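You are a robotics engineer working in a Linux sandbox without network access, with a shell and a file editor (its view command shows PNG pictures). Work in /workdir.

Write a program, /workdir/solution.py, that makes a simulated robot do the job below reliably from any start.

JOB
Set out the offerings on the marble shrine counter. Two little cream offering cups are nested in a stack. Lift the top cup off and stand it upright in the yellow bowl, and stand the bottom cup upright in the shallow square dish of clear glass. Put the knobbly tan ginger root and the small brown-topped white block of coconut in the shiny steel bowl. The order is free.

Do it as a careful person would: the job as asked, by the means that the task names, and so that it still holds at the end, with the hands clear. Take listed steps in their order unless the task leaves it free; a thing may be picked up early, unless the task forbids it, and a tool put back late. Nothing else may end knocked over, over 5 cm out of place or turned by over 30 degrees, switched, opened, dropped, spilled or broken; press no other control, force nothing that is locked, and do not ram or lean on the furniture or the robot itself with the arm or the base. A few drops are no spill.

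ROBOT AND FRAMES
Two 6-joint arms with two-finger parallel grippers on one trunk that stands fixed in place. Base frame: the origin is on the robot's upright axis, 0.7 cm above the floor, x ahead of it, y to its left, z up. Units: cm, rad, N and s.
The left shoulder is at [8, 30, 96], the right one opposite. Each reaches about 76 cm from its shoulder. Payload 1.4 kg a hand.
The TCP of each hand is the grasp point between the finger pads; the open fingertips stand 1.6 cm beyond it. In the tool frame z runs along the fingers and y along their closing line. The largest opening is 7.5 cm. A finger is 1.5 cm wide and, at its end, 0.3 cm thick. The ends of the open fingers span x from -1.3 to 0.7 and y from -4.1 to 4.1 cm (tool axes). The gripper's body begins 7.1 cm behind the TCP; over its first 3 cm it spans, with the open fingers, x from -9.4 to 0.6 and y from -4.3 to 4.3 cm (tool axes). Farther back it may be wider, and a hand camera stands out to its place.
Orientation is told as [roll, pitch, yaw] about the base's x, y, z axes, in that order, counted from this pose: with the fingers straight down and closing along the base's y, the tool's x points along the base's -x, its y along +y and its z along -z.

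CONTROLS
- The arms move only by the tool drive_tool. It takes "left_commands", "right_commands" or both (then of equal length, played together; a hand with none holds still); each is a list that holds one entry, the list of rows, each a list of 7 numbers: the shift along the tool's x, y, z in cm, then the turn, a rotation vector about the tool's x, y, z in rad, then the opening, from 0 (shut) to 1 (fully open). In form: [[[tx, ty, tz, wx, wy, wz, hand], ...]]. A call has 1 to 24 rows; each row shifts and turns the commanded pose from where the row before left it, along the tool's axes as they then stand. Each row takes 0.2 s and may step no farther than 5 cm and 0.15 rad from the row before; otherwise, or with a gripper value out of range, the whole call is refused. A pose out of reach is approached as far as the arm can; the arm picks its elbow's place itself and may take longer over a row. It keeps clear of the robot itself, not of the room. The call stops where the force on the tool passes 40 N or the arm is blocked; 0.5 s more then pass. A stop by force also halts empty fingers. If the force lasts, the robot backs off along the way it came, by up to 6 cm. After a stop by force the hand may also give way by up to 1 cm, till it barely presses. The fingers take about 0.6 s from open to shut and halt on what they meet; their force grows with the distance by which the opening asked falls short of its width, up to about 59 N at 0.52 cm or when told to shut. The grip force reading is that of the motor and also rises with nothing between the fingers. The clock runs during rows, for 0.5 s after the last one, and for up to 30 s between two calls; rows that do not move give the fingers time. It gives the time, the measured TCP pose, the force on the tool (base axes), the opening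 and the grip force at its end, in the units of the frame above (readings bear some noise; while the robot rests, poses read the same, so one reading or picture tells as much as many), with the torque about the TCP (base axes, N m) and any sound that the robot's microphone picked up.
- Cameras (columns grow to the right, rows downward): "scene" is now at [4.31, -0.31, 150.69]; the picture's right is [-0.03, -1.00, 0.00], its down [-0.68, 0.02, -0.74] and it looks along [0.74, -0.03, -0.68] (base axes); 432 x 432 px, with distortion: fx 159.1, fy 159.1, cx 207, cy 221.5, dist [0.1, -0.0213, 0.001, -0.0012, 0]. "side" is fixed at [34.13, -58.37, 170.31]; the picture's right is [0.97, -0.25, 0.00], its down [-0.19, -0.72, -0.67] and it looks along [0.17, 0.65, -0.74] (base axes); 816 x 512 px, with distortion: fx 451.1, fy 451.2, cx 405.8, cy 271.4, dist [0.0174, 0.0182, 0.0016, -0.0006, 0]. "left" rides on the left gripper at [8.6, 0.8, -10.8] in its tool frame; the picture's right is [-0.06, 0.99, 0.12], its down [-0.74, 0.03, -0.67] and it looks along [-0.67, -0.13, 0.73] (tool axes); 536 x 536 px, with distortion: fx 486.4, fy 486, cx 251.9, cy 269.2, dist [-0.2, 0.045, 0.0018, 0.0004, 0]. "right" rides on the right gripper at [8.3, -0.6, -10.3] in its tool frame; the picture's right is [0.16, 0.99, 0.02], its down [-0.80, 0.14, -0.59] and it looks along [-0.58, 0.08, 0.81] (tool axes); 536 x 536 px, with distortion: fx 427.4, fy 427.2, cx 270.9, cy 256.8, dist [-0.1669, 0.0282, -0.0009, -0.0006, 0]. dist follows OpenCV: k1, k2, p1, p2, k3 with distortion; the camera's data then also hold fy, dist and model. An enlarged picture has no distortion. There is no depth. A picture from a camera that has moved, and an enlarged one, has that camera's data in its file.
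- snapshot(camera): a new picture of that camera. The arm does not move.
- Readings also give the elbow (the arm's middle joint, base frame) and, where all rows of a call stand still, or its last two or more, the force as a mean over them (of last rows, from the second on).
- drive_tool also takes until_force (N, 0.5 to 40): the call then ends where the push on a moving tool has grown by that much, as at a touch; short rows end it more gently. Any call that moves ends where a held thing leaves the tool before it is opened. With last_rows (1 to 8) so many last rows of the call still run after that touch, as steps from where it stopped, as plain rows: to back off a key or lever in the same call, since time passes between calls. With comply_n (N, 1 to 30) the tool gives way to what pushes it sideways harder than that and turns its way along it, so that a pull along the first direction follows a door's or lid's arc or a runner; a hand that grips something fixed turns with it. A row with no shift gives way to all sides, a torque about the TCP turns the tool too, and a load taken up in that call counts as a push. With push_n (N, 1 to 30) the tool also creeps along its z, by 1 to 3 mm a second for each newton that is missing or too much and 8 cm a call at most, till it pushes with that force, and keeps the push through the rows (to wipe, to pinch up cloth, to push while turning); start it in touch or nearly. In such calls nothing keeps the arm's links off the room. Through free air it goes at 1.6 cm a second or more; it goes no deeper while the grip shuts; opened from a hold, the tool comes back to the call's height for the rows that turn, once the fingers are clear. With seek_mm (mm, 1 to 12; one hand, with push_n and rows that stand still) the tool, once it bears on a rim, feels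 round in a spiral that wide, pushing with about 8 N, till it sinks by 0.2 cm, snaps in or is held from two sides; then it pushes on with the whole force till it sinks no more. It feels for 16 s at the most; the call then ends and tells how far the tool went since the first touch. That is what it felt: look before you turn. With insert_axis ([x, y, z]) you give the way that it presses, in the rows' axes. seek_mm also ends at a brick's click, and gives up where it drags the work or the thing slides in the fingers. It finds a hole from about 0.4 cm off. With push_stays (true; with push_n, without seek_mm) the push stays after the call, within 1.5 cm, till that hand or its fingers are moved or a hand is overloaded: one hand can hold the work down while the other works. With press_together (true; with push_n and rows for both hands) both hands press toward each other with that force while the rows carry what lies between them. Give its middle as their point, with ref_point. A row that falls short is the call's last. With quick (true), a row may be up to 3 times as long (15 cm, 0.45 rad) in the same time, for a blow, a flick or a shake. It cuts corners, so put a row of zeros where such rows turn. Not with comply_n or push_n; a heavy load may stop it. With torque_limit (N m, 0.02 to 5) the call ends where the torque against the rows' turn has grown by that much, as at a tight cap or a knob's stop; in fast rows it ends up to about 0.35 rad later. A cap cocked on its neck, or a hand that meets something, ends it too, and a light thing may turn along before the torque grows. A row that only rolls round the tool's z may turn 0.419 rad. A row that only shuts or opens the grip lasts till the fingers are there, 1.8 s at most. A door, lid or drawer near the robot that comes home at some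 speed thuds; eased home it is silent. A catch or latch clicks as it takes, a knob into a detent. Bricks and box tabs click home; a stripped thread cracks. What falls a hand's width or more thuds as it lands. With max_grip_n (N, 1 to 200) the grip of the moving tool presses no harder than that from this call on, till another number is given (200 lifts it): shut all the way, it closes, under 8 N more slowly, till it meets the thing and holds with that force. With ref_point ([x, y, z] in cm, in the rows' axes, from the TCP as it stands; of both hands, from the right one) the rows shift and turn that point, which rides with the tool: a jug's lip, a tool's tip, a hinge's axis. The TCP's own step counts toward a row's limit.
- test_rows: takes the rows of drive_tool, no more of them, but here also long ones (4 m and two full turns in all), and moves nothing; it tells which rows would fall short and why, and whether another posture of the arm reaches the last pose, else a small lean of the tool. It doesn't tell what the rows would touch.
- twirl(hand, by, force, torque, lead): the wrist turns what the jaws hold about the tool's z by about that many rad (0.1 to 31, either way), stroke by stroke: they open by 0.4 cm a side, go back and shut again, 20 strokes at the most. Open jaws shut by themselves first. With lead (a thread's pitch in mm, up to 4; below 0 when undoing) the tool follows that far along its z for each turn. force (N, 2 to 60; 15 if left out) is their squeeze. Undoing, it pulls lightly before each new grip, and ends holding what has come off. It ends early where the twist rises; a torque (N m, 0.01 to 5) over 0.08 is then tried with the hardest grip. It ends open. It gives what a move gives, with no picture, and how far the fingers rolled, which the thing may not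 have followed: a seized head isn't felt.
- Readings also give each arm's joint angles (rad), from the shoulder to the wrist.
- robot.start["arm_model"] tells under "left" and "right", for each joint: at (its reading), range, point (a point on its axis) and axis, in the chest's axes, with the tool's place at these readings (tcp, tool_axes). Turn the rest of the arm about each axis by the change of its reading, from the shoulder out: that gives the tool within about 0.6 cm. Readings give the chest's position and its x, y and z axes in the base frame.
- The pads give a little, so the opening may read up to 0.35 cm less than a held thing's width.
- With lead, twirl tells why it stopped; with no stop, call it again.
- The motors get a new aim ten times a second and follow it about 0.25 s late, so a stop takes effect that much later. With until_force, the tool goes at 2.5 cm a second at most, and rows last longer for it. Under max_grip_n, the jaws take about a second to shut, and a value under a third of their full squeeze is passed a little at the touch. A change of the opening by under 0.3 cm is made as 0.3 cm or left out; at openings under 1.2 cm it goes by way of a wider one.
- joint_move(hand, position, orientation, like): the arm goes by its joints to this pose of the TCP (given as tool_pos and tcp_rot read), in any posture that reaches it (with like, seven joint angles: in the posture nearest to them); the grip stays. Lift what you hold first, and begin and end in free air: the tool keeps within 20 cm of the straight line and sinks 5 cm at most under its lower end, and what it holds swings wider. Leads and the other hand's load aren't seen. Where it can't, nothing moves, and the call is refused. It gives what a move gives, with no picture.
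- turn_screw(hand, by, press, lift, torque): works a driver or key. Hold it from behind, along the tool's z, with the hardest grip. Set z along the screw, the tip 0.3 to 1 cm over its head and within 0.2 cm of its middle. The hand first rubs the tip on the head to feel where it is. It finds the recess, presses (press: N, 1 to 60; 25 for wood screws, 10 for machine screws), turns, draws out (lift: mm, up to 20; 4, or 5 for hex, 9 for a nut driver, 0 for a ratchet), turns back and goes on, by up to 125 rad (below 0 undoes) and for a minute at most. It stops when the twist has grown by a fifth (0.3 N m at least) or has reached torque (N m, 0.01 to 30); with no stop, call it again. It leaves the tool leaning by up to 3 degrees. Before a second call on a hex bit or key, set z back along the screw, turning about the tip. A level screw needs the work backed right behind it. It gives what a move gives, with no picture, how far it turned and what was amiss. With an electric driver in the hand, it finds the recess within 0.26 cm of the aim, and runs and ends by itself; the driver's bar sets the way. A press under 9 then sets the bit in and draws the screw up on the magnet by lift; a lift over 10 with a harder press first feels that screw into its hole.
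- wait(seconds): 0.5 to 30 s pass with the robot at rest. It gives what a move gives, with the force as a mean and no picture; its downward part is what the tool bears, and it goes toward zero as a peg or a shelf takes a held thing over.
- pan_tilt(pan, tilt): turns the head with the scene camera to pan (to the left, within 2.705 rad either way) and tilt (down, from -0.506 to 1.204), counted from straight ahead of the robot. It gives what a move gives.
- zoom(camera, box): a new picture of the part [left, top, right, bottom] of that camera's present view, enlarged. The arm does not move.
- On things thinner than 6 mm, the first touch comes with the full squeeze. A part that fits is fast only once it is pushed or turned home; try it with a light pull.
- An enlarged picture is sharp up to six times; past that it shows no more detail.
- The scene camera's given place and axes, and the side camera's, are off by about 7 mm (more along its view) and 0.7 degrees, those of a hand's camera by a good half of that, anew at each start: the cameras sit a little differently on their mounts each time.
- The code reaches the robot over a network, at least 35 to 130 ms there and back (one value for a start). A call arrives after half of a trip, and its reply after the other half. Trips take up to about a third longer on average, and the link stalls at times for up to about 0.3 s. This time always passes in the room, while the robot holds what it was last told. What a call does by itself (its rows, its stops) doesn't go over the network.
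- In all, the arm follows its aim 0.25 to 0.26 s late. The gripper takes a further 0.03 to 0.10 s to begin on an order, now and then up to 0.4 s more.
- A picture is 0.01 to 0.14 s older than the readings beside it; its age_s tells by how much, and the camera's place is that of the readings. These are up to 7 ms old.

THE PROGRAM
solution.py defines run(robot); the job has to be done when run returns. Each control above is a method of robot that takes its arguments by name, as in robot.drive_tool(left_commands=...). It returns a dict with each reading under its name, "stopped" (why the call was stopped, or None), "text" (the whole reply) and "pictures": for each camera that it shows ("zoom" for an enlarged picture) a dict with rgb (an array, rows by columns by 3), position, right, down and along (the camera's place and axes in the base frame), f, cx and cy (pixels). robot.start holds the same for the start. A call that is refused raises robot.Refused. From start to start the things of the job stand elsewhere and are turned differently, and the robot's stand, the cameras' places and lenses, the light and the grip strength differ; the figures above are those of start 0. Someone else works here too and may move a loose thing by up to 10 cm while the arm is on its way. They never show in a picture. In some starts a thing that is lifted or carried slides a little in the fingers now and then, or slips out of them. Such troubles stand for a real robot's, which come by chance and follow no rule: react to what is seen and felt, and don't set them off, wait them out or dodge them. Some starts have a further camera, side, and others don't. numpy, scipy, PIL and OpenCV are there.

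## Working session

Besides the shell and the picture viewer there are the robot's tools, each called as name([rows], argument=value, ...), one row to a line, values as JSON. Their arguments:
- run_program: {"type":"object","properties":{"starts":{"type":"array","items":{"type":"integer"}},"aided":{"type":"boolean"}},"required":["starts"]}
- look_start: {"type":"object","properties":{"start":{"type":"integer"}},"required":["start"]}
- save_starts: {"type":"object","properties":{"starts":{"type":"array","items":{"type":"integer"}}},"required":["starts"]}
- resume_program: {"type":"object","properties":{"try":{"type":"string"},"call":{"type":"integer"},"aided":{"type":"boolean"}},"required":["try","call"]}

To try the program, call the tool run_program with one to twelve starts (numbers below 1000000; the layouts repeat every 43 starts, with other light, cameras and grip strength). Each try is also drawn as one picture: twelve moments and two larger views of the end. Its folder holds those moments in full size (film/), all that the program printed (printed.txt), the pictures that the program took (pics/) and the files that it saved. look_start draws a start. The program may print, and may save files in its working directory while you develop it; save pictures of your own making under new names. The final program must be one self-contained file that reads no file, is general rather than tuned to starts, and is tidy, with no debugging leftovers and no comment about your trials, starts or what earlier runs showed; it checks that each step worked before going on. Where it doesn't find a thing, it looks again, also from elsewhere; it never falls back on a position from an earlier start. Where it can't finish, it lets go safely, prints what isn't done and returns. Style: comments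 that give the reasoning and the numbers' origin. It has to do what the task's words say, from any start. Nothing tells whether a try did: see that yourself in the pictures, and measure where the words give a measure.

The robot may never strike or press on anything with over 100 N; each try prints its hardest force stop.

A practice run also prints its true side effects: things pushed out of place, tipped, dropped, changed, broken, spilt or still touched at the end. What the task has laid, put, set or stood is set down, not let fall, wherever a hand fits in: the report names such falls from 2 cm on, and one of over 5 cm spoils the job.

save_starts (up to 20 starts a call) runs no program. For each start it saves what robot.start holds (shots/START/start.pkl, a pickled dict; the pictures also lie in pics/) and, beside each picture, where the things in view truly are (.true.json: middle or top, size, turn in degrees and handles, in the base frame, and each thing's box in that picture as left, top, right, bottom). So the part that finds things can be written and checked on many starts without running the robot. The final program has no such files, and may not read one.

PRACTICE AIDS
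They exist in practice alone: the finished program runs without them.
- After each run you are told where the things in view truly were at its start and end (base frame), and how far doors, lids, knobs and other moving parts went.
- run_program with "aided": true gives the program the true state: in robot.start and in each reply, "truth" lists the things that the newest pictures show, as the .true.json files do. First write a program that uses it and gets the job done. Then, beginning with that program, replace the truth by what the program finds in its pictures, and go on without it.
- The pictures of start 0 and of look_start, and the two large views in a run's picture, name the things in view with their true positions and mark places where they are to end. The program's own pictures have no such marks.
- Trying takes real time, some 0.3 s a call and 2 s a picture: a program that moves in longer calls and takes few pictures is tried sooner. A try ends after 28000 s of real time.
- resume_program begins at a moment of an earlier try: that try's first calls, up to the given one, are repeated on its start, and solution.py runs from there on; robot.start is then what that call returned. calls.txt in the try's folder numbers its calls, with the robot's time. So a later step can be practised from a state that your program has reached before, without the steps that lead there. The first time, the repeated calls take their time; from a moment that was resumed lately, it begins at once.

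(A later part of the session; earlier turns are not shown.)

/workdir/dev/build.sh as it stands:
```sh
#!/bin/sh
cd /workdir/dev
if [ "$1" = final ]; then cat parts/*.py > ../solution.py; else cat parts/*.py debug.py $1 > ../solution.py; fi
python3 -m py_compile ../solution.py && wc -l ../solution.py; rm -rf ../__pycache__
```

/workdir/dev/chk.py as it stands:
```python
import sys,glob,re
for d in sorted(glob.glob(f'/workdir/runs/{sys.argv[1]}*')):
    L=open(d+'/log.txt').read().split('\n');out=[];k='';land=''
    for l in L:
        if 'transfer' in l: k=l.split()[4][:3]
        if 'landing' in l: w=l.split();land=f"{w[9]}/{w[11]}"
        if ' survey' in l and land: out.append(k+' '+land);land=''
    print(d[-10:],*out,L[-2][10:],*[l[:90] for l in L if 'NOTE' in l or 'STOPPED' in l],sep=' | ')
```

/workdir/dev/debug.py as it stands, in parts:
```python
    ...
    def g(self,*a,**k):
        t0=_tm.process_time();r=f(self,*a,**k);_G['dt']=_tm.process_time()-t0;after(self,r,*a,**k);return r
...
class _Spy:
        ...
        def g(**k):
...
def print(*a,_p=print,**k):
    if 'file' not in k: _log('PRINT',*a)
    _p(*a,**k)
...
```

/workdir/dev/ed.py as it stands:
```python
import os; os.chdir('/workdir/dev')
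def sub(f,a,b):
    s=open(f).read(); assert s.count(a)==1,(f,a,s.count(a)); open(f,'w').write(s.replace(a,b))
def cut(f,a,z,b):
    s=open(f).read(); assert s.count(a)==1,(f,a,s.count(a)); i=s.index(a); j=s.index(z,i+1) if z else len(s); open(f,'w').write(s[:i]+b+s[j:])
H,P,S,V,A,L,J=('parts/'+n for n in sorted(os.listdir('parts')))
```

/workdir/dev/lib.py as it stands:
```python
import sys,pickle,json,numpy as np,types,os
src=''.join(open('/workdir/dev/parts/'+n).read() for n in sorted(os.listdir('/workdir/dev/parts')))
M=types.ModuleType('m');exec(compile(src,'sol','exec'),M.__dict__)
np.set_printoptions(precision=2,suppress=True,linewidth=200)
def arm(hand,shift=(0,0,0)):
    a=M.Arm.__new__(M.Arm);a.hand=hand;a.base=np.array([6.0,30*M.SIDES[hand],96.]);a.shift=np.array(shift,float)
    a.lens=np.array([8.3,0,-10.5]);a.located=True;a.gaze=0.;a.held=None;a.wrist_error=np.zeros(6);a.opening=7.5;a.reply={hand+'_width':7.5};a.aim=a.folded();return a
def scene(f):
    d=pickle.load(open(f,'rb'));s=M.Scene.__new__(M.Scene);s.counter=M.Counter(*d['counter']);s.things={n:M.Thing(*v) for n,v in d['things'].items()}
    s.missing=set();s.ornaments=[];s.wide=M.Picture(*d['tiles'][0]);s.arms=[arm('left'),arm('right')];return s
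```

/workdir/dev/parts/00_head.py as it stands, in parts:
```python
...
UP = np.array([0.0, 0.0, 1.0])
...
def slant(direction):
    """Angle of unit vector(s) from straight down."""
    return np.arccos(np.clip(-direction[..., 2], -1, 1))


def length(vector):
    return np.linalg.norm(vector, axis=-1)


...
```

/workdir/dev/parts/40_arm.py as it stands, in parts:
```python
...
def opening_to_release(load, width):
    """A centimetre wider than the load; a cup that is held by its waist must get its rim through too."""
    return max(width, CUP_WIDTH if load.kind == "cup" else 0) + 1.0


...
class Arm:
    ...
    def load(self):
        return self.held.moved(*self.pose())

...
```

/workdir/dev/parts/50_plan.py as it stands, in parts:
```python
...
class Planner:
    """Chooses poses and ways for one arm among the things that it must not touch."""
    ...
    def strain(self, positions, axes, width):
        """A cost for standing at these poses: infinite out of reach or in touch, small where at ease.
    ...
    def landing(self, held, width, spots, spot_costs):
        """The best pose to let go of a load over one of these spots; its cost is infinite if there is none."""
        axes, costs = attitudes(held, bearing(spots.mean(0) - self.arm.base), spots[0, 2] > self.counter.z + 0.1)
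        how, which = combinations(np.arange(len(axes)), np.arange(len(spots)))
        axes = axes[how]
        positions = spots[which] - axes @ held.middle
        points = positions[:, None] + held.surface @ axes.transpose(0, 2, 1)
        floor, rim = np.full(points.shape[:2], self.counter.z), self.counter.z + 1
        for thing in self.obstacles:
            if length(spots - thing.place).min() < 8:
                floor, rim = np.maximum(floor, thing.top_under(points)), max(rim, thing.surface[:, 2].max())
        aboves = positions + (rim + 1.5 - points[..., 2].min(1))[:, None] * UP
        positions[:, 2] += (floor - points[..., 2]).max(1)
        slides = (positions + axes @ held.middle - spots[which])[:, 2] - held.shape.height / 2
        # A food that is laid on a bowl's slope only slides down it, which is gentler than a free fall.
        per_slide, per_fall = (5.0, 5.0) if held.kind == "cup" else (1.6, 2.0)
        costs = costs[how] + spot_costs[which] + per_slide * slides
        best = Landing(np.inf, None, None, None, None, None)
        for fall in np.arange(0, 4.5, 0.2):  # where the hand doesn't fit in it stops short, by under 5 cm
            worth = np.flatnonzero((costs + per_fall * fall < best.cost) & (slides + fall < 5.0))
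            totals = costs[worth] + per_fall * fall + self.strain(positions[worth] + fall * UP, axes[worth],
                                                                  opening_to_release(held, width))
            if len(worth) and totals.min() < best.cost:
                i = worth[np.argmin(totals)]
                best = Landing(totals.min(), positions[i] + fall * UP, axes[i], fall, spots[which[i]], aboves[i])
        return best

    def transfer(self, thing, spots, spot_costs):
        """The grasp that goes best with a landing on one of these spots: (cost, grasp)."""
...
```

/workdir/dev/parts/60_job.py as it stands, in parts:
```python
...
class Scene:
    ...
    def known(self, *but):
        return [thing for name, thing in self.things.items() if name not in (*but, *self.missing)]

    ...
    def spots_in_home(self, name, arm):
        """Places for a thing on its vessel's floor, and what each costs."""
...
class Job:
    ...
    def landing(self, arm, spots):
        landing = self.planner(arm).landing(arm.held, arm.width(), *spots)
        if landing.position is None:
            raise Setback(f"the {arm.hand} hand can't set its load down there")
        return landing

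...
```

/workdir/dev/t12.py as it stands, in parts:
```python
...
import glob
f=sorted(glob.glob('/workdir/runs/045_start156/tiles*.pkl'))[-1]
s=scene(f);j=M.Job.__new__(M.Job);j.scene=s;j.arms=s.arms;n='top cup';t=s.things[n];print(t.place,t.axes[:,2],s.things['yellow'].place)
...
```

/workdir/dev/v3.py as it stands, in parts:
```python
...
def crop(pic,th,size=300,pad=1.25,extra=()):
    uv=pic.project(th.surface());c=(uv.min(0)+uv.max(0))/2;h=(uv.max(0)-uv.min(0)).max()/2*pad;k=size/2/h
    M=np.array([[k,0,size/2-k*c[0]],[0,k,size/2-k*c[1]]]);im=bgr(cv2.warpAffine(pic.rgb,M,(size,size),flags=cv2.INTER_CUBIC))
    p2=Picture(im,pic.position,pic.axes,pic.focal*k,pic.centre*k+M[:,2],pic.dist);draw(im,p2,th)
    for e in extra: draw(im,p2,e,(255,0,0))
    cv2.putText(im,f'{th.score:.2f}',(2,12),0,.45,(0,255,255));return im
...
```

```bash
cd /workdir/dev; cat > t13.py <<'E'
import sys,glob
import lib
from lib import *
variants={'now':src,'convex':src.replace("opening_to_release(held, width))\n","opening_to_release(held, width))\n            totals = totals + 3*np.maximum(slides[worth]+fall-2,0)**2\n")}
last={}
for d in sorted(glob.glob('/workdir/runs/*_start*')):
    fs=sorted(glob.glob(d+'/tiles*.pkl'))
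    if len(fs)>4 and 'coconut' in pickle.load(open(fs[1],'rb'))['things']: last[int(d.split('start')[1].split('_')[0])%43]=fs[1]
exec(compile(variants[sys.argv[1]],'sol','exec'),M.__dict__)
for k in sorted(last):
    s=scene(last[k]);r=min(M.length((s.things['steel'].place-a.base)*M.LEVEL) for a in s.arms)
    if r<65: continue
    out=[]
    for n in M.FOODS:
        best=[]
        for a in s.arms:
            P=M.Planner(a,s.counter,s.known(n));sp=s.spots_in_home(n,a);c,g=P.transfer(s.things[n],*sp)
            if g:
                L=P.landing(g.held,g.width,*sp);best.append((c,f"{n[:3]} {a.hand[0]} cost {c:.1f} gt {M.slant(g.axes[:,2])/M.DEGREE:.0f} lt {M.slant(L.axes[:,2])/M.DEGREE:.0f} short {M.length((L.spot-s.things['steel'].place)*M.LEVEL):.1f} {L.fall:.1f}/{(L.position+L.axes@g.held.middle-L.spot)[2]-g.held.shape.height/2:.1f}"))
        out.append(min(best)[1] if best else 'none')
    print(k,f'{r:.1f}',*out,sep=' | ',flush=True)
E
(python3 t13.py now > /tmp/o1 2>&1 &); python3 t13.py convex > /tmp/o2 2>&1; sleep 5; cat /tmp/o1; echo; cat /tmp/o2
```

```text
3 | 71.6 | gin l cost 7.5 gt 44 lt 63 short 2.2 1.2/3.1 | coc l cost 7.0 gt 26 lt 60 short 2.2 0.4/2.0
5 | 67.2 | gin l cost 6.8 gt 50 lt 60 short 2.0 1.4/2.0 | coc l cost 5.2 gt 48 lt 57 short 2.0 0.2/1.8
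8 | 73.1 | gin r cost 8.7 gt 60 lt 69 short 3.0 0.2/3.9 | none
16 | 73.0 | gin l cost 10.3 gt 50 lt 66 short 3.0 0.4/3.8 | coc l cost 9.0 gt 46 lt 69 short 3.4 0.6/4.3
21 | 66.5 | gin l cost 9.2 gt 50 lt 60 short 0.0 1.6/1.7 | coc l cost 6.0 gt 48 lt 60 short 2.0 0.8/1.9
22 | 73.6 | gin l cost 8.6 gt 50 lt 69 short 3.0 0.4/4.1 | coc l cost 9.4 gt 50 lt 69 short 3.4 0.2/4.2
23 | 67.5 | gin l cost 9.6 gt 50 lt 60 short 0.0 2.2/2.2 | coc l cost 6.1 gt 48 lt 60 short 2.0 0.6/2.3
28 | 69.6 | gin l cost 6.0 gt 34 lt 60 short 2.2 0.0/2.0 | coc l cost 6.2 gt 42 lt 60 short 2.0 0.4/1.9
30 | 69.3 | gin l cost 5.8 gt 30 lt 60 short 2.2 0.0/2.2 | coc l cost 5.4 gt 36 lt 60 short 2.2 0.0/1.6

3 | 71.6 | gin l cost 10.0 gt 44 lt 63 short 2.2 1.0/2.9 | coc l cost 7.0 gt 26 lt 60 short 2.2 0.4/2.0
5 | 67.2 | gin l cost 6.8 gt 50 lt 60 short 2.0 1.4/2.0 | coc l cost 5.2 gt 48 lt 57 short 2.0 0.2/1.8
8 | 73.1 | gin r cost 12.8 gt 60 lt 66 short 2.2 1.6/3.0 | none
16 | 73.0 | gin l cost 14.5 gt 50 lt 66 short 2.2 1.4/3.1 | coc l cost 11.8 gt 48 lt 66 short 2.0 1.2/2.9
21 | 66.5 | gin l cost 9.2 gt 50 lt 60 short 0.0 1.6/1.7 | coc l cost 6.0 gt 48 lt 60 short 2.0 0.8/1.9
22 | 73.6 | gin l cost 12.2 gt 66 lt 66 short 3.6 0.0/3.1 | coc l cost 17.4 gt 52 lt 66 short 3.0 1.4/3.5
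23 | 67.5 | gin l cost 9.8 gt 50 lt 60 short 0.0 2.2/2.2 | coc l cost 6.3 gt 44 lt 60 short 0.0 1.4/1.9
28 | 69.6 | gin l cost 6.0 gt 34 lt 60 short 2.2 0.0/2.0 | coc l cost 6.2 gt 42 lt 60 short 2.0 0.4/1.9
30 | 69.3 | gin l cost 5.8 gt 30 lt 60 short 2.2 0.0/2.2 | coc l cost 5.4 gt 36 lt 60 short 2.2 0.0/1.6
```

```bash
cd /workdir/dev; cat > /tmp/e.py <<'E'
from ed import *
cut(L,"            worth = np.flatnonzero((costs + per_fall","            if len(worth) and totals","""            # The last two of those 5 cm are kept for errors of sight and reach, if that can be done.
            dropped = costs + per_fall * fall + 4 * np.maximum(slides + fall - 3.0, 0) ** 2
            worth = np.flatnonzero((dropped < best.cost) & (slides + fall < 5.0))
            totals = dropped[worth] + self.strain(positions[worth] + fall * UP, axes[worth],
                                                  opening_to_release(held, width))
""")
E
PYTHONPATH=. python3 /tmp/e.py; grep -n -B3 -A9 "dropped = " parts/50_plan.py; sed -i 's/r<65/r<71/' t13.py; python3 t13.py now; sh build.sh
```

```text
147-        best = Landing(np.inf, None, None, None, None, None)
148-        for fall in np.arange(0, 4.5, 0.2):  # where the hand doesn't fit in it stops short, by under 5 cm
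149-            # The last two of those 5 cm are kept for errors of sight and reach, if that can be done.
150:            dropped = costs + per_fall * fall + 4 * np.maximum(slides + fall - 3.0, 0) ** 2
151-            worth = np.flatnonzero((dropped < best.cost) & (slides + fall < 5.0))
152-            totals = dropped[worth] + self.strain(positions[worth] + fall * UP, axes[worth],
153-                                                  opening_to_release(held, width))
154-            if len(worth) and totals.min() < best.cost:
155-                i = worth[np.argmin(totals)]
156-                best = Landing(totals.min(), positions[i] + fall * UP, axes[i], fall, spots[which[i]], aboves[i])
157-        return best
158-
159-    def transfer(self, thing, spots, spot_costs):
3 | 71.6 | gin l cost 7.5 gt 44 lt 63 short 2.2 1.2/3.1 | coc l cost 7.0 gt 26 lt 60 short 2.2 0.4/2.0
8 | 73.1 | gin r cost 9.5 gt 56 lt 66 short 2.2 1.6/3.2 | none
16 | 73.0 | gin l cost 10.9 gt 48 lt 66 short 2.2 1.4/3.1 | coc l cost 9.4 gt 48 lt 66 short 2.2 1.4/3.2
22 | 73.6 | gin l cost 8.9 gt 66 lt 66 short 3.6 0.0/3.1 | coc l cost 11.6 gt 48 lt 66 short 3.0 0.8/3.5
1832 ../solution.py
```

run_program(starts=[180,188,194,175,223,231,237], aided=true)

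```text
start 180: the program ran to its end; ended at 301 s after 212 calls; force stops 0; side effects: fresh ginger root was let fall 2 cm into its place; picture: runs/059_start180/film.png
truly, at the start (base frame, cm): offering cup middle [59.7, -17.1, 98.5], turned 175.0 degrees; yellow dish middle [59.4, -30.8, 98.6], turned -16.0 degrees; offering cup middle [59.7, -17.1, 97.3], turned 175.0 degrees; glass ashtray middle [56.9, -50.1, 96.8], turned 167.0 degrees; fresh ginger root middle [57.8, 9.7, 96.6], turned 2.0 degrees; weighing bowl middle [76.8, -8.0, 98.3], turned -120.0 degrees; dried coconut piece middle [61.6, 25.3, 96.3], turned 4.0 degrees; incense bowl middle [70.1, 38.8, 100.1], turned 124.0 degrees
truly, at the end (base frame, cm): offering cup middle [59.9, -30.9, 97.7], turned 160.0 degrees; yellow dish middle [59.4, -30.8, 98.6], turned -16.0 degrees; offering cup middle [57.3, -50.5, 98.2], turned 139.0 degrees; glass ashtray middle [56.9, -50.1, 96.8], turned 167.0 degrees; fresh ginger root middle [77.1, -9.1, 97.0], turned -5.0 degrees; weighing bowl middle [76.2, -8.4, 98.3], turned -117.0 degrees; dried coconut piece middle [73.8, -9.2, 97.9], turned -75.0 degrees

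start 188: the program ran to its end; ended at 282 s after 156 calls; force stops 0; side effects: offering cup was dropped, not set down; offering cup was let fall 7 cm into its place; fresh ginger root was let fall 4 cm into its place; picture: runs/059_start188/film.png
truly, at the start (base frame, cm): offering cup middle [59.3, -8.9, 97.0], turned 177.0 degrees; yellow dish middle [59.3, -21.7, 97.1], turned -94.0 degrees; offering cup middle [59.3, -8.9, 95.8], turned 177.0 degrees; glass ashtray middle [55.6, -41.8, 95.3], turned 64.0 degrees; fresh ginger root middle [56.6, 16.1, 95.1], turned 82.0 degrees; weighing bowl middle [75.8, 10.7, 96.8], turned -40.0 degrees; dried coconut piece middle [63.5, 36.1, 94.8], turned 144.0 degrees; incense bowl middle [68.0, 48.5, 98.5], turned 170.0 degrees; pagoda ornament middle [72.9, -32.2, 109.4], turned 179.0 degrees; pagoda ornament middle [78.5, 32.3, 106.4], turned 131.0 degrees
truly, at the end (base frame, cm): offering cup middle [60.7, -20.8, 96.2], turned 120.0 degrees; yellow dish middle [59.4, -21.6, 97.1], turned -94.0 degrees; offering cup middle [55.8, -41.9, 96.7], turned 149.0 degrees; glass ashtray middle [55.6, -41.8, 95.3], turned 64.0 degrees; fresh ginger root middle [77.1, 11.6, 95.7], turned 119.0 degrees; weighing bowl middle [75.0, 10.5, 96.8], turned -42.0 degrees; dried coconut piece middle [73.5, 11.0, 96.0], turned 156.0 degrees
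Moving the top cup: the load slipped out of the right hand.

start 194: the program ran to its end; ended at 269 s after 183 calls; force stops 0; side effects: offering cup was let fall 2 cm into its place; fresh ginger root was let fall 3 cm into its place; picture: runs/059_start194/film.png
truly, at the start (base frame, cm): offering cup middle [63.8, -3.9, 98.0], turned -179.0 degrees; yellow dish middle [69.3, -14.7, 98.1], turned 91.0 degrees; offering cup middle [63.8, -3.9, 96.9], turned -179.0 degrees; glass ashtray middle [64.4, -32.4, 96.4], turned -95.0 degrees; fresh ginger root middle [61.5, 19.3, 96.2], turned -170.0 degrees; weighing bowl middle [76.3, 12.2, 97.9], turned -111.0 degrees; dried coconut piece middle [63.5, 27.2, 95.9], turned 131.0 degrees; incense bowl middle [66.9, 52.0, 99.6], turned 171.0 degrees; pagoda ornament middle [77.7, 38.7, 108.1], turned -171.0 degrees; pagoda ornament middle [80.7, -28.7, 109.7], turned -175.0 degrees
truly, at the end (base frame, cm): offering cup middle [68.6, -13.5, 97.3], turned 161.0 degrees; yellow dish middle [69.3, -14.7, 98.1], turned 91.0 degrees; offering cup middle [64.8, -32.6, 97.8], turned 154.0 degrees; glass ashtray middle [64.4, -32.4, 96.4], turned -95.0 degrees; fresh ginger root middle [77.1, 13.6, 96.9], turned 133.0 degrees; weighing bowl middle [76.2, 12.2, 97.9], turned -110.0 degrees; dried coconut piece middle [74.3, 9.9, 97.0], turned 140.0 degrees

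start 175: the program ran to its end; ended at 256 s after 166 calls; force stops 0; side effects: fresh ginger root was let fall 3 cm into its place; picture: runs/059_start175/film.png
truly, at the start (base frame, cm): offering cup middle [54.7, -7.7, 98.7], turned 174.0 degrees; yellow dish middle [70.0, -16.8, 98.8], turned -178.0 degrees; offering cup middle [54.7, -7.7, 97.6], turned 174.0 degrees; glass ashtray middle [55.9, -40.5, 97.1], turned 48.0 degrees; fresh ginger root middle [65.2, 19.7, 96.9], turned 154.0 degrees; weighing bowl middle [71.5, 2.4, 98.5], turned -32.0 degrees; dried coconut piece middle [54.5, 26.9, 96.6], turned -176.0 degrees; incense bowl middle [64.4, 48.0, 100.3], turned 135.0 degrees; pagoda ornament middle [78.3, 22.2, 107.0], turned -180.0 degrees; pagoda ornament middle [72.3, -34.8, 111.7], turned -150.0 degrees
truly, at the end (base frame, cm): offering cup middle [69.5, -16.7, 98.0], turned 158.0 degrees; yellow dish middle [69.6, -16.6, 98.8], turned 178.0 degrees; offering cup middle [55.7, -40.7, 98.5], turned 136.0 degrees; glass ashtray middle [55.9, -40.5, 97.1], turned 48.0 degrees; fresh ginger root middle [72.6, 4.7, 97.5], turned 143.0 degrees; weighing bowl middle [71.1, 2.8, 98.5], turned -30.0 degrees; dried coconut piece middle [70.5, 2.0, 97.0], turned 156.0 degrees

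start 223: the program ran to its end; ended at 296 s after 204 calls; force stops 0; side effects: fresh ginger root was let fall 4 cm into its place; picture: runs/059_start223/film.png
truly, at the start (base frame, cm): offering cup middle [59.7, -17.1, 98.5], turned 175.0 degrees; yellow dish middle [59.4, -30.8, 98.6], turned -16.0 degrees; offering cup middle [59.7, -17.1, 97.3], turned 175.0 degrees; glass ashtray middle [56.9, -50.1, 96.8], turned 167.0 degrees; fresh ginger root middle [57.8, 9.7, 96.6], turned 2.0 degrees; weighing bowl middle [76.8, -8.0, 98.3], turned -120.0 degrees; dried coconut piece middle [61.6, 25.3, 96.3], turned 4.0 degrees; incense bowl middle [70.1, 38.8, 100.1], turned 124.0 degrees
truly, at the end (base frame, cm): offering cup middle [59.2, -30.6, 97.7], turned 160.0 degrees; yellow dish middle [59.4, -30.8, 98.6], turned -16.0 degrees; offering cup middle [56.6, -50.0, 98.2], turned 140.0 degrees; glass ashtray middle [56.9, -50.1, 96.8], turned 167.0 degrees; fresh ginger root middle [76.5, -7.8, 97.0], turned 19.0 degrees; weighing bowl middle [75.5, -8.5, 98.3], turned -120.0 degrees; dried coconut piece middle [73.3, -9.2, 97.7], turned -72.0 degrees

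start 231: the program ran to its end; ended at 261 s after 172 calls; force stops 0; side effects: fresh ginger root was let fall 3 cm into its place; picture: runs/059_start231/film.png
truly, at the start (base frame, cm): offering cup middle [59.3, -8.9, 97.0], turned 177.0 degrees; yellow dish middle [59.3, -21.7, 97.1], turned -94.0 degrees; offering cup middle [59.3, -8.9, 95.8], turned 177.0 degrees; glass ashtray middle [55.6, -41.8, 95.3], turned 64.0 degrees; fresh ginger root middle [56.6, 16.1, 95.1], turned 82.0 degrees; weighing bowl middle [75.8, 10.7, 96.8], turned -40.0 degrees; dried coconut piece middle [63.5, 36.1, 94.8], turned 144.0 degrees; incense bowl middle [68.0, 48.5, 98.5], turned 170.0 degrees; pagoda ornament middle [72.9, -32.2, 109.4], turned 179.0 degrees; pagoda ornament middle [78.5, 32.3, 106.4], turned 131.0 degrees
truly, at the end (base frame, cm): offering cup middle [59.3, -21.6, 96.2], turned 161.0 degrees; yellow dish middle [59.3, -21.7, 97.1], turned -94.0 degrees; offering cup middle [56.3, -42.1, 96.7], turned 144.0 degrees; glass ashtray middle [55.6, -41.8, 95.3], turned 64.0 degrees; fresh ginger root middle [74.4, 11.0, 95.5], turned 141.0 degrees; weighing bowl middle [75.4, 10.7, 96.8], turned -36.0 degrees; dried coconut piece middle [74.2, 9.2, 96.5], turned 62.0 degrees

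start 237: the program ran to its end; ended at 334 s after 194 calls; force stops 0; side effects: offering cup tipped; offering cup tipped; fresh ginger root was let fall 4 cm into its place; picture: runs/059_start237/film.png
truly, at the start (base frame, cm): offering cup middle [63.8, -3.9, 98.0], turned -179.0 degrees; yellow dish middle [69.3, -14.7, 98.1], turned 91.0 degrees; offering cup middle [63.8, -3.9, 96.9], turned -179.0 degrees; glass ashtray middle [64.4, -32.4, 96.4], turned -95.0 degrees; fresh ginger root middle [61.5, 19.3, 96.2], turned -170.0 degrees; weighing bowl middle [76.3, 12.2, 97.9], turned -111.0 degrees; dried coconut piece middle [63.5, 27.2, 95.9], turned 131.0 degrees; incense bowl middle [66.9, 52.0, 99.6], turned 171.0 degrees; pagoda ornament middle [77.7, 38.7, 108.1], turned -171.0 degrees; pagoda ornament middle [80.7, -28.7, 109.7], turned -175.0 degrees
truly, at the end (base frame, cm): offering cup middle [65.4, -9.3, 97.1], turned -163.0 degrees; yellow dish middle [69.3, -14.8, 98.1], turned 91.0 degrees; offering cup middle [65.0, -7.0, 96.9], turned -169.0 degrees; glass ashtray middle [64.4, -32.4, 96.4], turned -95.0 degrees; fresh ginger root middle [77.1, 12.3, 96.9], turned 176.0 degrees; weighing bowl middle [76.0, 12.3, 97.9], turned -110.0 degrees; dried coconut piece middle [73.9, 12.8, 97.7], turned 168.0 degrees
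Moving the top cup: the fingers missed the top cup.
Moving the top cup: no camera shows the top cup.
Moving the top cup: no camera shows the top cup.
Moving the top cup: no camera shows the top cup.
Not done: the top cup isn't seen in the yellow bowl.
Not done: the bottom cup isn't seen in the glass dish.
```

```bash
cd /workdir/dev; python3 chk.py 059
```

```text
9_start175 | sta 0.60/0.59 | cup 0.00/-0.01 | gin 1.00/2.90 | coc 0.00/3.06 |  end cpu 101.57 rss 489
9_start180 | sta 0.00/-0.00 | cup 0.00/-0.01 | gin 0.00/3.62 | coc 0.00/0.20 | coc 1.40/3.50 |  end cpu 101.61 rss 466
9_start188 | sta 0.00/0.01 | cup 0.00/-0.00 | gin 1.60/3.30 | coc 0.40/3.09 |  end cpu 142.38 rss 469 |  37   65.1 STOPPED stopped in row 8 (right hand): the held thing left the tool; the comman
9_start194 | sta 0.00/0.00 | cup 0.00/0.01 | gin 1.20/3.31 | coc 0.00/3.46 |  end cpu 85.81 rss 484
9_start223 | sta 0.00/-0.01 | cup 0.00/-0.01 | gin 0.60/4.06 | coc 0.00/0.07 | coc 1.60/3.77 |  end cpu 107.81 rss 484
9_start231 | sta 0.00/-0.00 | cup 0.00/-0.01 | gin 1.20/2.88 | coc 0.60/3.05 |  end cpu 89.55 rss 480
9_start237 | gin 1.00/3.18 | coc 0.00/3.25 |  end cpu 124.74 rss 484
```

```bash
cd /workdir/runs/059_start237; head -24 log.txt | cut -c1-230; python3 -c "
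from PIL import Image;import glob
f=sorted(glob.glob('h*.jpg'))[:4];print(f)
o=Image.new('RGB',(1680,420+290))
for k,x in enumerate(f):o.paste(Image.open(x).resize((420,420)),(420*k,0))
f=sorted(glob.glob('s[0-9]*.jpg'))[:3];print(f)
for k,x in enumerate(f):o.paste(Image.open(x).crop((640,200,1200,490)),(560*k,420))
o.save('/tmp/a.png')"
```

```text
  9   10.6 survey z 96.2 54-89 |yel 67.9,-15.4 1.56 |ste 74.8,11.4 1.45 |gla 63.8,-33.5 1.25 |gin 60.0,18.7 1.45 |coc 62.0,26.5 1.21 |top 62.5,-4.7 1.39 17.0s
  9   10.6   truth |cup0 63.8,-3.9 y-179 t0 |yell 69.3,-14.7 y91 t0 |cup1 63.8,-3.9 y-179 t0 |glas 64.4,-32.4 y-95 t0 |ging 61.5,19.3 y-170 t0 |stee 76.3,12.2 y-111 t0 |coco 63.5,27.2 y131 t0
  9   10.6 transfer left stack reach 64 none 0.1s
  9   10.6 transfer right stack reach 60 1.26 grasp 0.06 yaw 24 tilt 54 4.70 0.2s
 11   34.9   look r reg [-1.27 -0.31  1.23] [ 1.57 -1.12  0.58]
 11   34.9   confirm top cup 0.63 [ 0.04 -0.02 -0.03]
 12   34.9   glance |yel 67.9,-15.4 1.56 |ste 74.8,11.4 1.45 |gla 63.8,-33.5 1.25 |gin 60.0,18.7 1.45 |coc 62.0,26.5 1.21 |top 62.5,-4.7 0.63 0.6s
 12   34.9 transfer right stack reach 60 1.51 grasp 0.06 yaw 24 tilt 54 4.70 0.2s
 14   38.2   look r reg [-1.21 -0.26  1.07] [ 1.84 -1.08  0.64]
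 14   38.2   confirm top cup 0.77 [-0.02  0.   -0.01]
 17   41.5   settle [ 0.05 -0.09 -0.01] trim [  0  -5 -13  -1  -4  -2] F [-5.1, -3.2, -2.7]
 18   41.5   look r reg [-1.26 -0.25  1.01] [ 1.65 -1.08  0.68]
 18   41.5   confirm top cup 0.56 [-0.01  0.02 -0.03]
 19   45.5   grip 0.00 -> 0.00 22.50
 20   47.0   grip 6.50 -> 6.50 0.00
 20   47.0 PRINT Moving the top cup: the fingers missed the top cup.
 28   53.8 survey |yel 67.9,-15.5 1.34 |ste 74.8,11.4 1.45 |gla 63.8,-33.4 1.32 |gin 60.0,18.7 1.52 |coc 62.0,26.5 1.25 |top MISSING 1.8s
 28   53.8   truth |cup0 65.4,-9.3 y-163 t80 |yell 69.3,-14.8 y91 t0 |cup1 65.0,-7.0 y-169 t76 |glas 64.4,-32.4 y-95 t0 |ging 61.5,19.3 y-170 t0 |stee 76.3,12.2 y-111 t0 |coco 63.5,27.2 y131 t0
 28   53.8 transfer left ginger reach 53 7.62 grasp 0.67 yaw 8 tilt 38 3.00 2.4s
 28   53.8 transfer right ginger reach 71 none 0.0s
 28   53.8 transfer left ginger reach 51 7.40 grasp 0.69 yaw 8 tilt 30 3.00 2.0s
 28   53.8 transfer left ginger reach 53 1.82 grasp 0.68 yaw 8 tilt 42 3.00 0.3s
 30   65.3   look l reg [-0.51 -0.36  0.94] [ 2.63 -1.26 -0.26]
 30   65.3   confirm ginger 0.96 [0.   0.02 0.01]
['h011.jpg', 'h014.jpg', 'h018.jpg', 'h030.jpg']
['s009.jpg', 's012.jpg', 's028.jpg']
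```

View /tmp/a.png

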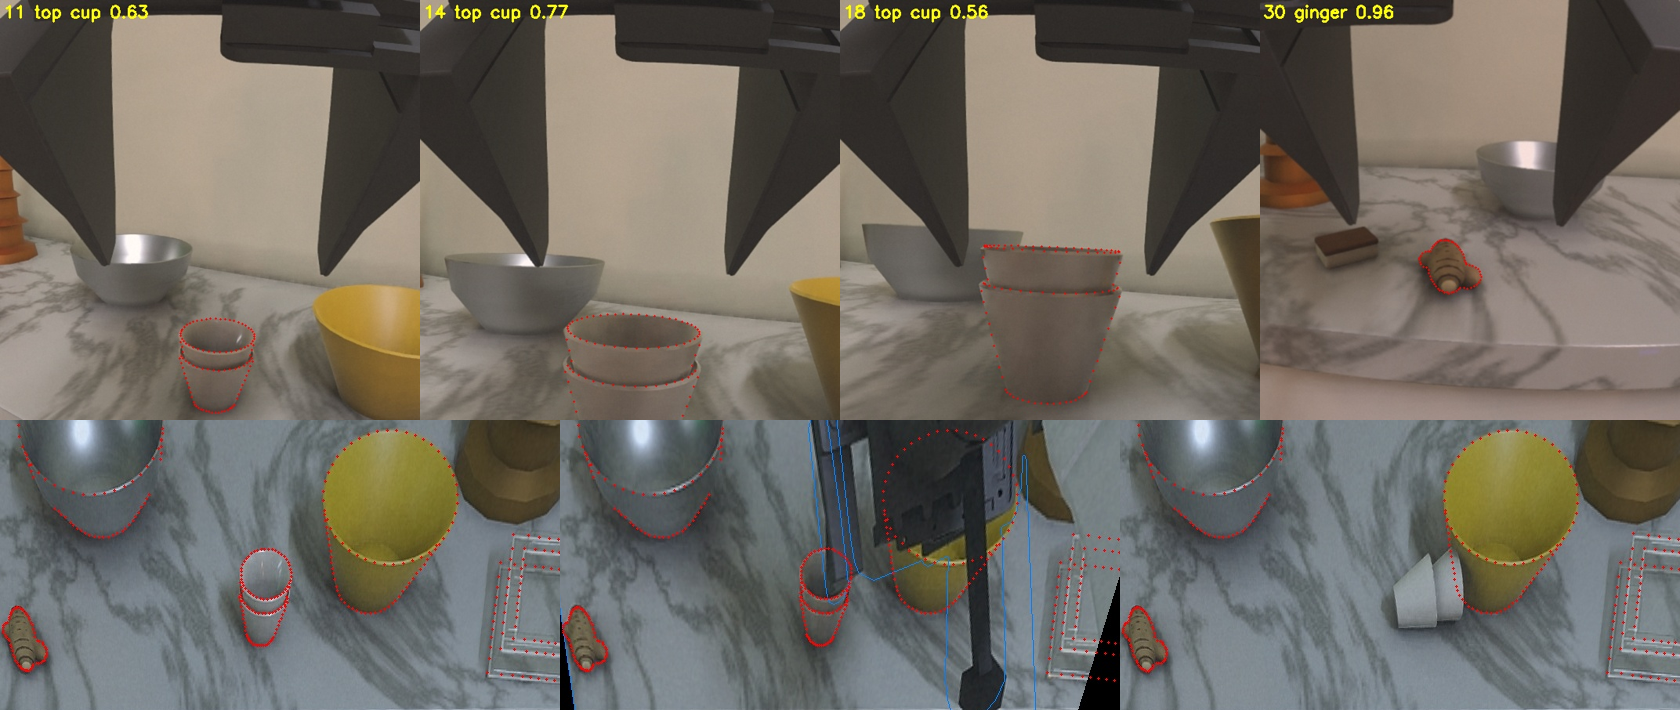

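```bash
cd /workdir; sed -n 15,22p runs/059_start237/calls.txt; cat > solution.py <<'E'
def run(robot):
    def cups(tag):
        r=robot.snapshot(camera='right')
        print(tag,r['time_s'],r.get('right_width'),r.get('right_tool_pos'),[(t['centre'],t.get('tilt')) for t in r['truth'] if 'cup' in t['name']])
    cups('before')
    r=robot.drive_tool(right_commands=[[[0,0,0,0,0,0,0]]*2],max_grip_n=30);print(r['text'][:200].replace('\n',' '),r['right_width'],r['right_finger_force'])
    cups('after')
E
```

```text
15 40.0 s drive_tool
16 40.7 s drive_tool
17 41.5 s drive_tool
18 41.5 s snapshot
19 45.5 s drive_tool
20 47.0 s drive_tool
21 48.6 s drive_tool
22 53.8 s drive_tool
```

resume_program(try="059_start237", call=18, aided=true)

```text
start 237: the program crashed; ended at 42 s after 1 calls; force stops 0; side effects: none; picture: runs/060_start237/film.png
truly, at the start (base frame, cm): offering cup middle [63.8, -3.9, 98.0], turned -179.0 degrees; yellow dish middle [69.3, -14.7, 98.1], turned 91.0 degrees; offering cup middle [63.8, -3.9, 96.9], turned -179.0 degrees; glass ashtray middle [64.4, -32.4, 96.4], turned -95.0 degrees; fresh ginger root middle [61.5, 19.3, 96.2], turned -170.0 degrees; weighing bowl middle [76.3, 12.2, 97.9], turned -111.0 degrees; dried coconut piece middle [63.5, 27.2, 95.9], turned 131.0 degrees; incense bowl middle [66.9, 52.0, 99.6], turned 171.0 degrees; pagoda ornament middle [77.7, 38.7, 108.1], turned -171.0 degrees; pagoda ornament middle [80.7, -28.7, 109.7], turned -175.0 degrees
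truly, at the end (base frame, cm): offering cup middle [63.8, -3.9, 98.0], turned -179.0 degrees; yellow dish middle [69.3, -14.7, 98.1], turned 91.0 degrees; offering cup middle [63.8, -3.9, 96.9], turned -179.0 degrees; glass ashtray middle [64.4, -32.4, 96.4], turned -95.0 degrees; fresh ginger root middle [61.5, 19.3, 96.2], turned -170.0 degrees; weighing bowl middle [76.3, 12.2, 97.9], turned -111.0 degrees; dried coconut piece middle [63.5, 27.2, 95.9], turned 131.0 degrees; pagoda ornament middle [80.7, -28.7, 109.7], turned -175.0 degrees
Traceback (most recent call last):
  File "solution.py", line 5, in run
    cups('before')
    ~~~~^^^^^^^^^^
  File "solution.py", line 4, in cups
    print(tag,r['time_s'],r.get('right_width'),r.get('right_tool_pos'),[(t['centre'],t.get('tilt')) for t in r['truth'] if 'cup' in t['name']])
              ~^^^^^^^^^^
KeyError: 'time_s'
```

resume_program(try="059_start237", call=19, aided=true)

```text
start 237: the program crashed; ended at 46 s after 1 calls; force stops 0; side effects: none; picture: runs/061_start237/film.png
truly, at the start (base frame, cm): offering cup middle [63.8, -3.9, 98.0], turned -179.0 degrees; yellow dish middle [69.3, -14.7, 98.1], turned 91.0 degrees; offering cup middle [63.8, -3.9, 96.9], turned -179.0 degrees; glass ashtray middle [64.4, -32.4, 96.4], turned -95.0 degrees; fresh ginger root middle [61.5, 19.3, 96.2], turned -170.0 degrees; weighing bowl middle [76.3, 12.2, 97.9], turned -111.0 degrees; dried coconut piece middle [63.5, 27.2, 95.9], turned 131.0 degrees; incense bowl middle [66.9, 52.0, 99.6], turned 171.0 degrees; pagoda ornament middle [77.7, 38.7, 108.1], turned -171.0 degrees; pagoda ornament middle [80.7, -28.7, 109.7], turned -175.0 degrees
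truly, at the end (base frame, cm): offering cup middle [63.8, -4.0, 98.1], turned -178.0 degrees; yellow dish middle [69.3, -14.7, 98.1], turned 91.0 degrees; offering cup middle [63.8, -4.0, 96.9], turned -178.0 degrees; glass ashtray middle [64.4, -32.4, 96.4], turned -95.0 degrees; fresh ginger root middle [61.5, 19.3, 96.2], turned -170.0 degrees; weighing bowl middle [76.3, 12.2, 97.9], turned -111.0 degrees; dried coconut piece middle [63.5, 27.2, 95.9], turned 131.0 degrees; pagoda ornament middle [80.7, -28.7, 109.7], turned -175.0 degrees
Traceback (most recent call last):
  File "solution.py", line 5, in run
    cups('before')
    ~~~~^^^^^^^^^^
  File "solution.py", line 4, in cups
    print(tag,r['time_s'],r.get('right_width'),r.get('right_tool_pos'),[(t['centre'],t.get('tilt')) for t in r['truth'] if 'cup' in t['name']])
              ~^^^^^^^^^^
KeyError: 'time_s'
```

```bash
cd /workdir; sed -i "s/r\['time_s'\],r.get('right_width'),r.get('right_tool_pos'),//; s/^    cups('before')/    print(robot.start['text'][:300].replace('\\\\n',' '),robot.start.get('right_width'));cups('before')/" solution.py; ls runs/059_start237/film runs/059_start237/pics | head -40 | tr '\n' ' '; grep -l "fingers missed" runs/*/printed.txt | xargs grep -H "missed"; grep -c "part" runs/0[1-5]*/log.txt | grep -vc ":0"
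```

```text
runs/059_start237/film: 00_0s.png 01_11s.png 02_45s.png 03_65s.png 04_83s.png 05_104s.png 06_134s.png 07_166s.png 08_206s.png 09_237s.png 10_297s.png 11_334s.png  runs/059_start237/pics: 000_left.json 000_left.png 000_right.json 000_right.png 000_scene.json 000_scene.png 000_side.json 000_side.png 005_scene.json 005_scene.png 006_zoom.json 006_zoom.png 007_zoom.json 007_zoom.png 008_zoom.json 008_zoom.png 009_zoom.json 009_zoom.png 010_zoom.json 010_zoom.png 011_zoom.json 011_zoom.png 014_right.json 014_right.png 015_zoom.json runs/020_start29/printed.txt:Moving the top cup: the fingers missed the top cup.
runs/059_start237/printed.txt:Moving the top cup: the fingers missed the top cup.
156
```

resume_program(try="059_start237", call=19, aided=true)

```text
start 237: the program ran to its end; ended at 47 s after 3 calls; force stops 0; side effects: none; picture: runs/062_start237/film.png
truly, at the start (base frame, cm): offering cup middle [63.8, -3.9, 98.0], turned -179.0 degrees; yellow dish middle [69.3, -14.7, 98.1], turned 91.0 degrees; offering cup middle [63.8, -3.9, 96.9], turned -179.0 degrees; glass ashtray middle [64.4, -32.4, 96.4], turned -95.0 degrees; fresh ginger root middle [61.5, 19.3, 96.2], turned -170.0 degrees; weighing bowl middle [76.3, 12.2, 97.9], turned -111.0 degrees; dried coconut piece middle [63.5, 27.2, 95.9], turned 131.0 degrees; incense bowl middle [66.9, 52.0, 99.6], turned 171.0 degrees; pagoda ornament middle [77.7, 38.7, 108.1], turned -171.0 degrees; pagoda ornament middle [80.7, -28.7, 109.7], turned -175.0 degrees
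truly, at the end (base frame, cm): offering cup middle [63.8, -4.0, 98.1], turned -178.0 degrees; yellow dish middle [69.3, -14.7, 98.1], turned 91.0 degrees; offering cup middle [63.8, -4.0, 96.9], turned -178.0 degrees; glass ashtray middle [64.4, -32.4, 96.4], turned -95.0 degrees; fresh ginger root middle [61.5, 19.3, 96.2], turned -170.0 degrees; weighing bowl middle [76.3, 12.2, 97.9], turned -111.0 degrees; dried coconut piece middle [63.5, 27.2, 95.9], turned 131.0 degrees; pagoda ornament middle [80.7, -28.7, 109.7], turned -175.0 degrees
time_s: 45.5 left_tool_pos: [15.81, 9.04, 103.09] left_tcp_rot: [0.007, -1.053, -1.141] left_ft_force: [0.5, -0.3, 1.5] left_mean force: [0.78, -0.04, 1.28] left_wrist_torque: [0.04, -0.02, -0.01] left_width: 7.49 left_finger_force: 0.1 left_joint angles: [1.134, -0.958, 0.0, 2.461, 0.586, 1.571, -0 0.0
before [([63.8, -4.0, 98.1], 0), ([63.8, -4.0, 96.9], 0)]
time_s: 46.5 left_tool_pos: [15.81, 9.04, 103.09] left_tcp_rot: [0.007, -1.053, -1.141] left_ft_force: [0.3, -0.1, 1.7] left_mean force: [0.69, -0.14, 1.49] left_wrist_torque: [0.0, -0.04, 0.03] left_ 0.0 22.1
after [([63.8, -4.0, 98.1], 0), ([63.8, -4.0, 96.9], 0)]
```

View /workdir/runs/059_start237/film.png

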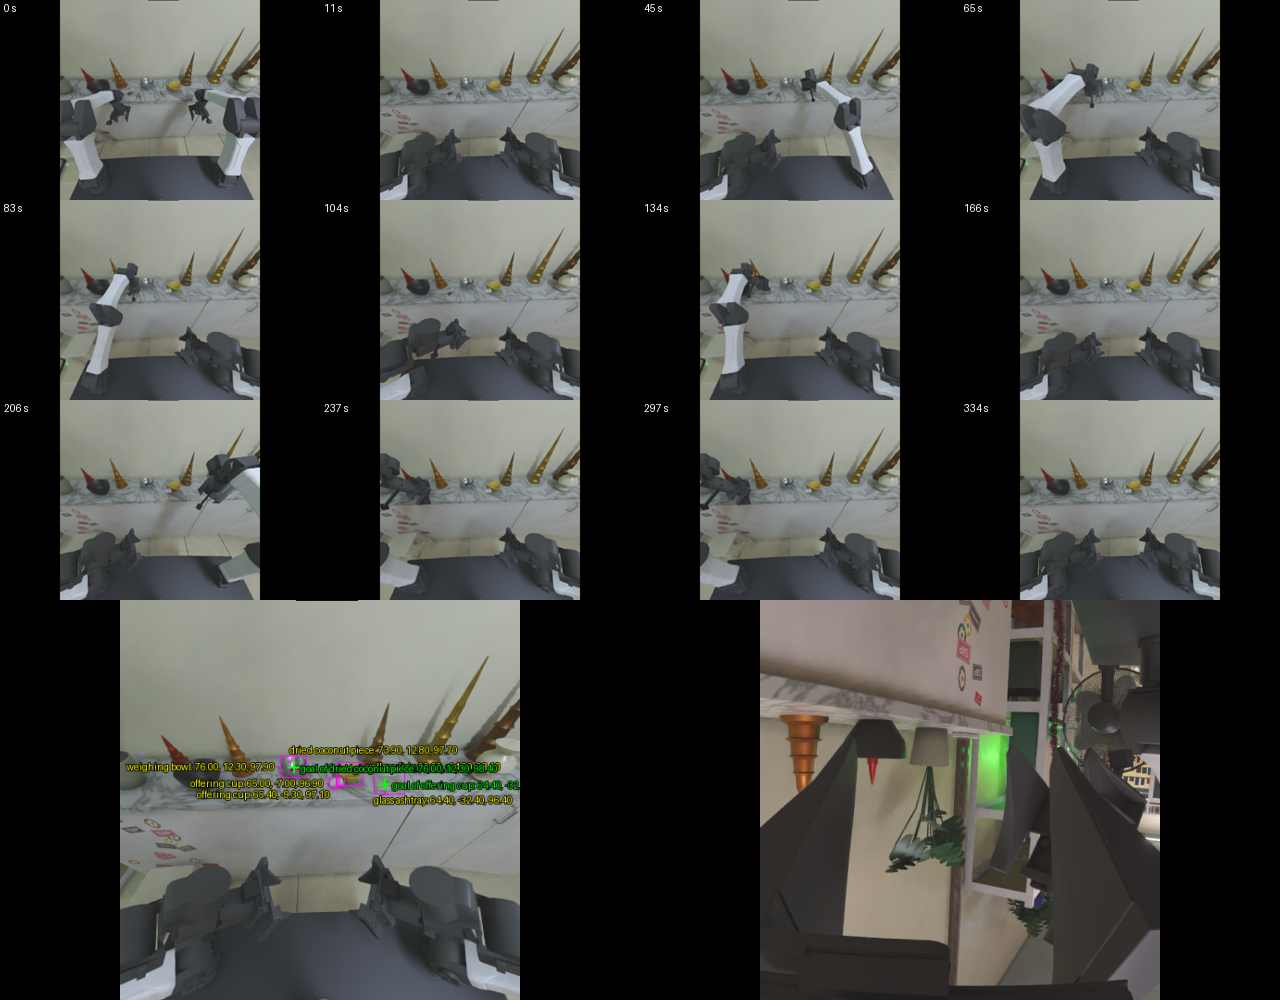

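```bash
cd /workdir; ls runs/062_start237/pics runs/060_start237/pics; python3 -c "
from PIL import Image;import glob,json
f=[sorted(glob.glob('runs/%s_start237/pics/*right.png'%r))[-1] for r in ('060','062')];print(f)
o=Image.new('RGB',(1072,536))
for k,x in enumerate(f):o.paste(Image.open(x).rotate(180),(536*k,0));print(open(x[:-3]+'json').read()[:400].replace('\n','').replace('  ',''))
o.save('/tmp/a.png')"; grep -B8 -A3 missed runs/020_start29/log.txt | cut -c1-200
```

```text
runs/060_start237/pics:
023_right.json
023_right.png
024_right.json
024_right.png

runs/062_start237/pics:
026_right.json
026_right.png
028_right.json
028_right.png
['runs/060_start237/pics/024_right.png', 'runs/062_start237/pics/028_right.png']
{"position": [51.94, -10.35, 100.27], "right": [-0.4547, 0.8896, -0.0438], "down": [-0.1013, -0.0028, 0.9949], "along": [0.8848, 0.4569, 0.0913], "f": 488.5, "cx": 262.8, "cy": 262.4, "fy": 487.5, "dist": [-0.1946, 0.0375, -0.0011, 0.0028, 0], "model": "radial", "age_s": 0.046}
{"position": [52.13, -10.35, 100.55], "right": [-0.4547, 0.8895, -0.0442], "down": [-0.1113, -0.0075, 0.9938], "along": [0.8836, 0.4568, 0.1024], "f": 488.5, "cx": 262.8, "cy": 262.4, "fy": 487.5, "dist": [-0.1946, 0.0375, -0.0011, 0.0028, 0], "model": "radial", "age_s": 0.038}
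158  277.9   settle [-0.05  0.09  1.93] trim [  2  40 -34 -38  -6  -1] F [1.0, 0.1, 0.9]
159  277.9   look l NOREG [-0.86 -0.81 -1.61] [2.69 1.16 4.43]
159  277.9   confirm top cup 0.43 [-0.05 -0.05  0.07]
166  283.9   settle [-0.01  0.13  1.82] trim [  4  40 -38 -32   0   1] F [-0.5, 0.6, -0.8]
167  283.9   look l NOREG [-0.86 -0.81 -1.68] [2.69 1.16 4.43]
167  283.9   confirm top cup 0.43 [0.03 0.03 0.  ]
168  287.4   grip 0.00 -> 0.00 30.70
169  288.9   grip 6.50 -> 6.47 0.00
169  288.9 PRINT Moving the top cup: the fingers missed the top cup.
176  295.9 survey |yel 65.5,-18.9 1.64 |ste 54.2,1.6 1.35 |gla 54.4,-33.5 1.33 |gin 53.0,0.2 1.28H |coc 55.9,2.4 0.55H |top 50.2,-19.2 1.52 L75/146 |bot 54.2,-33.3 1.45H 18.8s
176  295.9   truth |cup0 49.6,-18.3 y-122 t76 |yell 66.7,-18.9 y12 t0 |cup1 55.4,-33.4 y148 t0 |glas 54.9,-33.4 y-70 t0 |ging 53.6,0.3 y-68 t0 |stee 55.0,1.4 y137 t0 |coco 55.9,1.9 y127 t0
176  295.9 transfer left cup reach 64 0.74 grasp 0.04 yaw -36 tilt 95 4.70 0.1s
```

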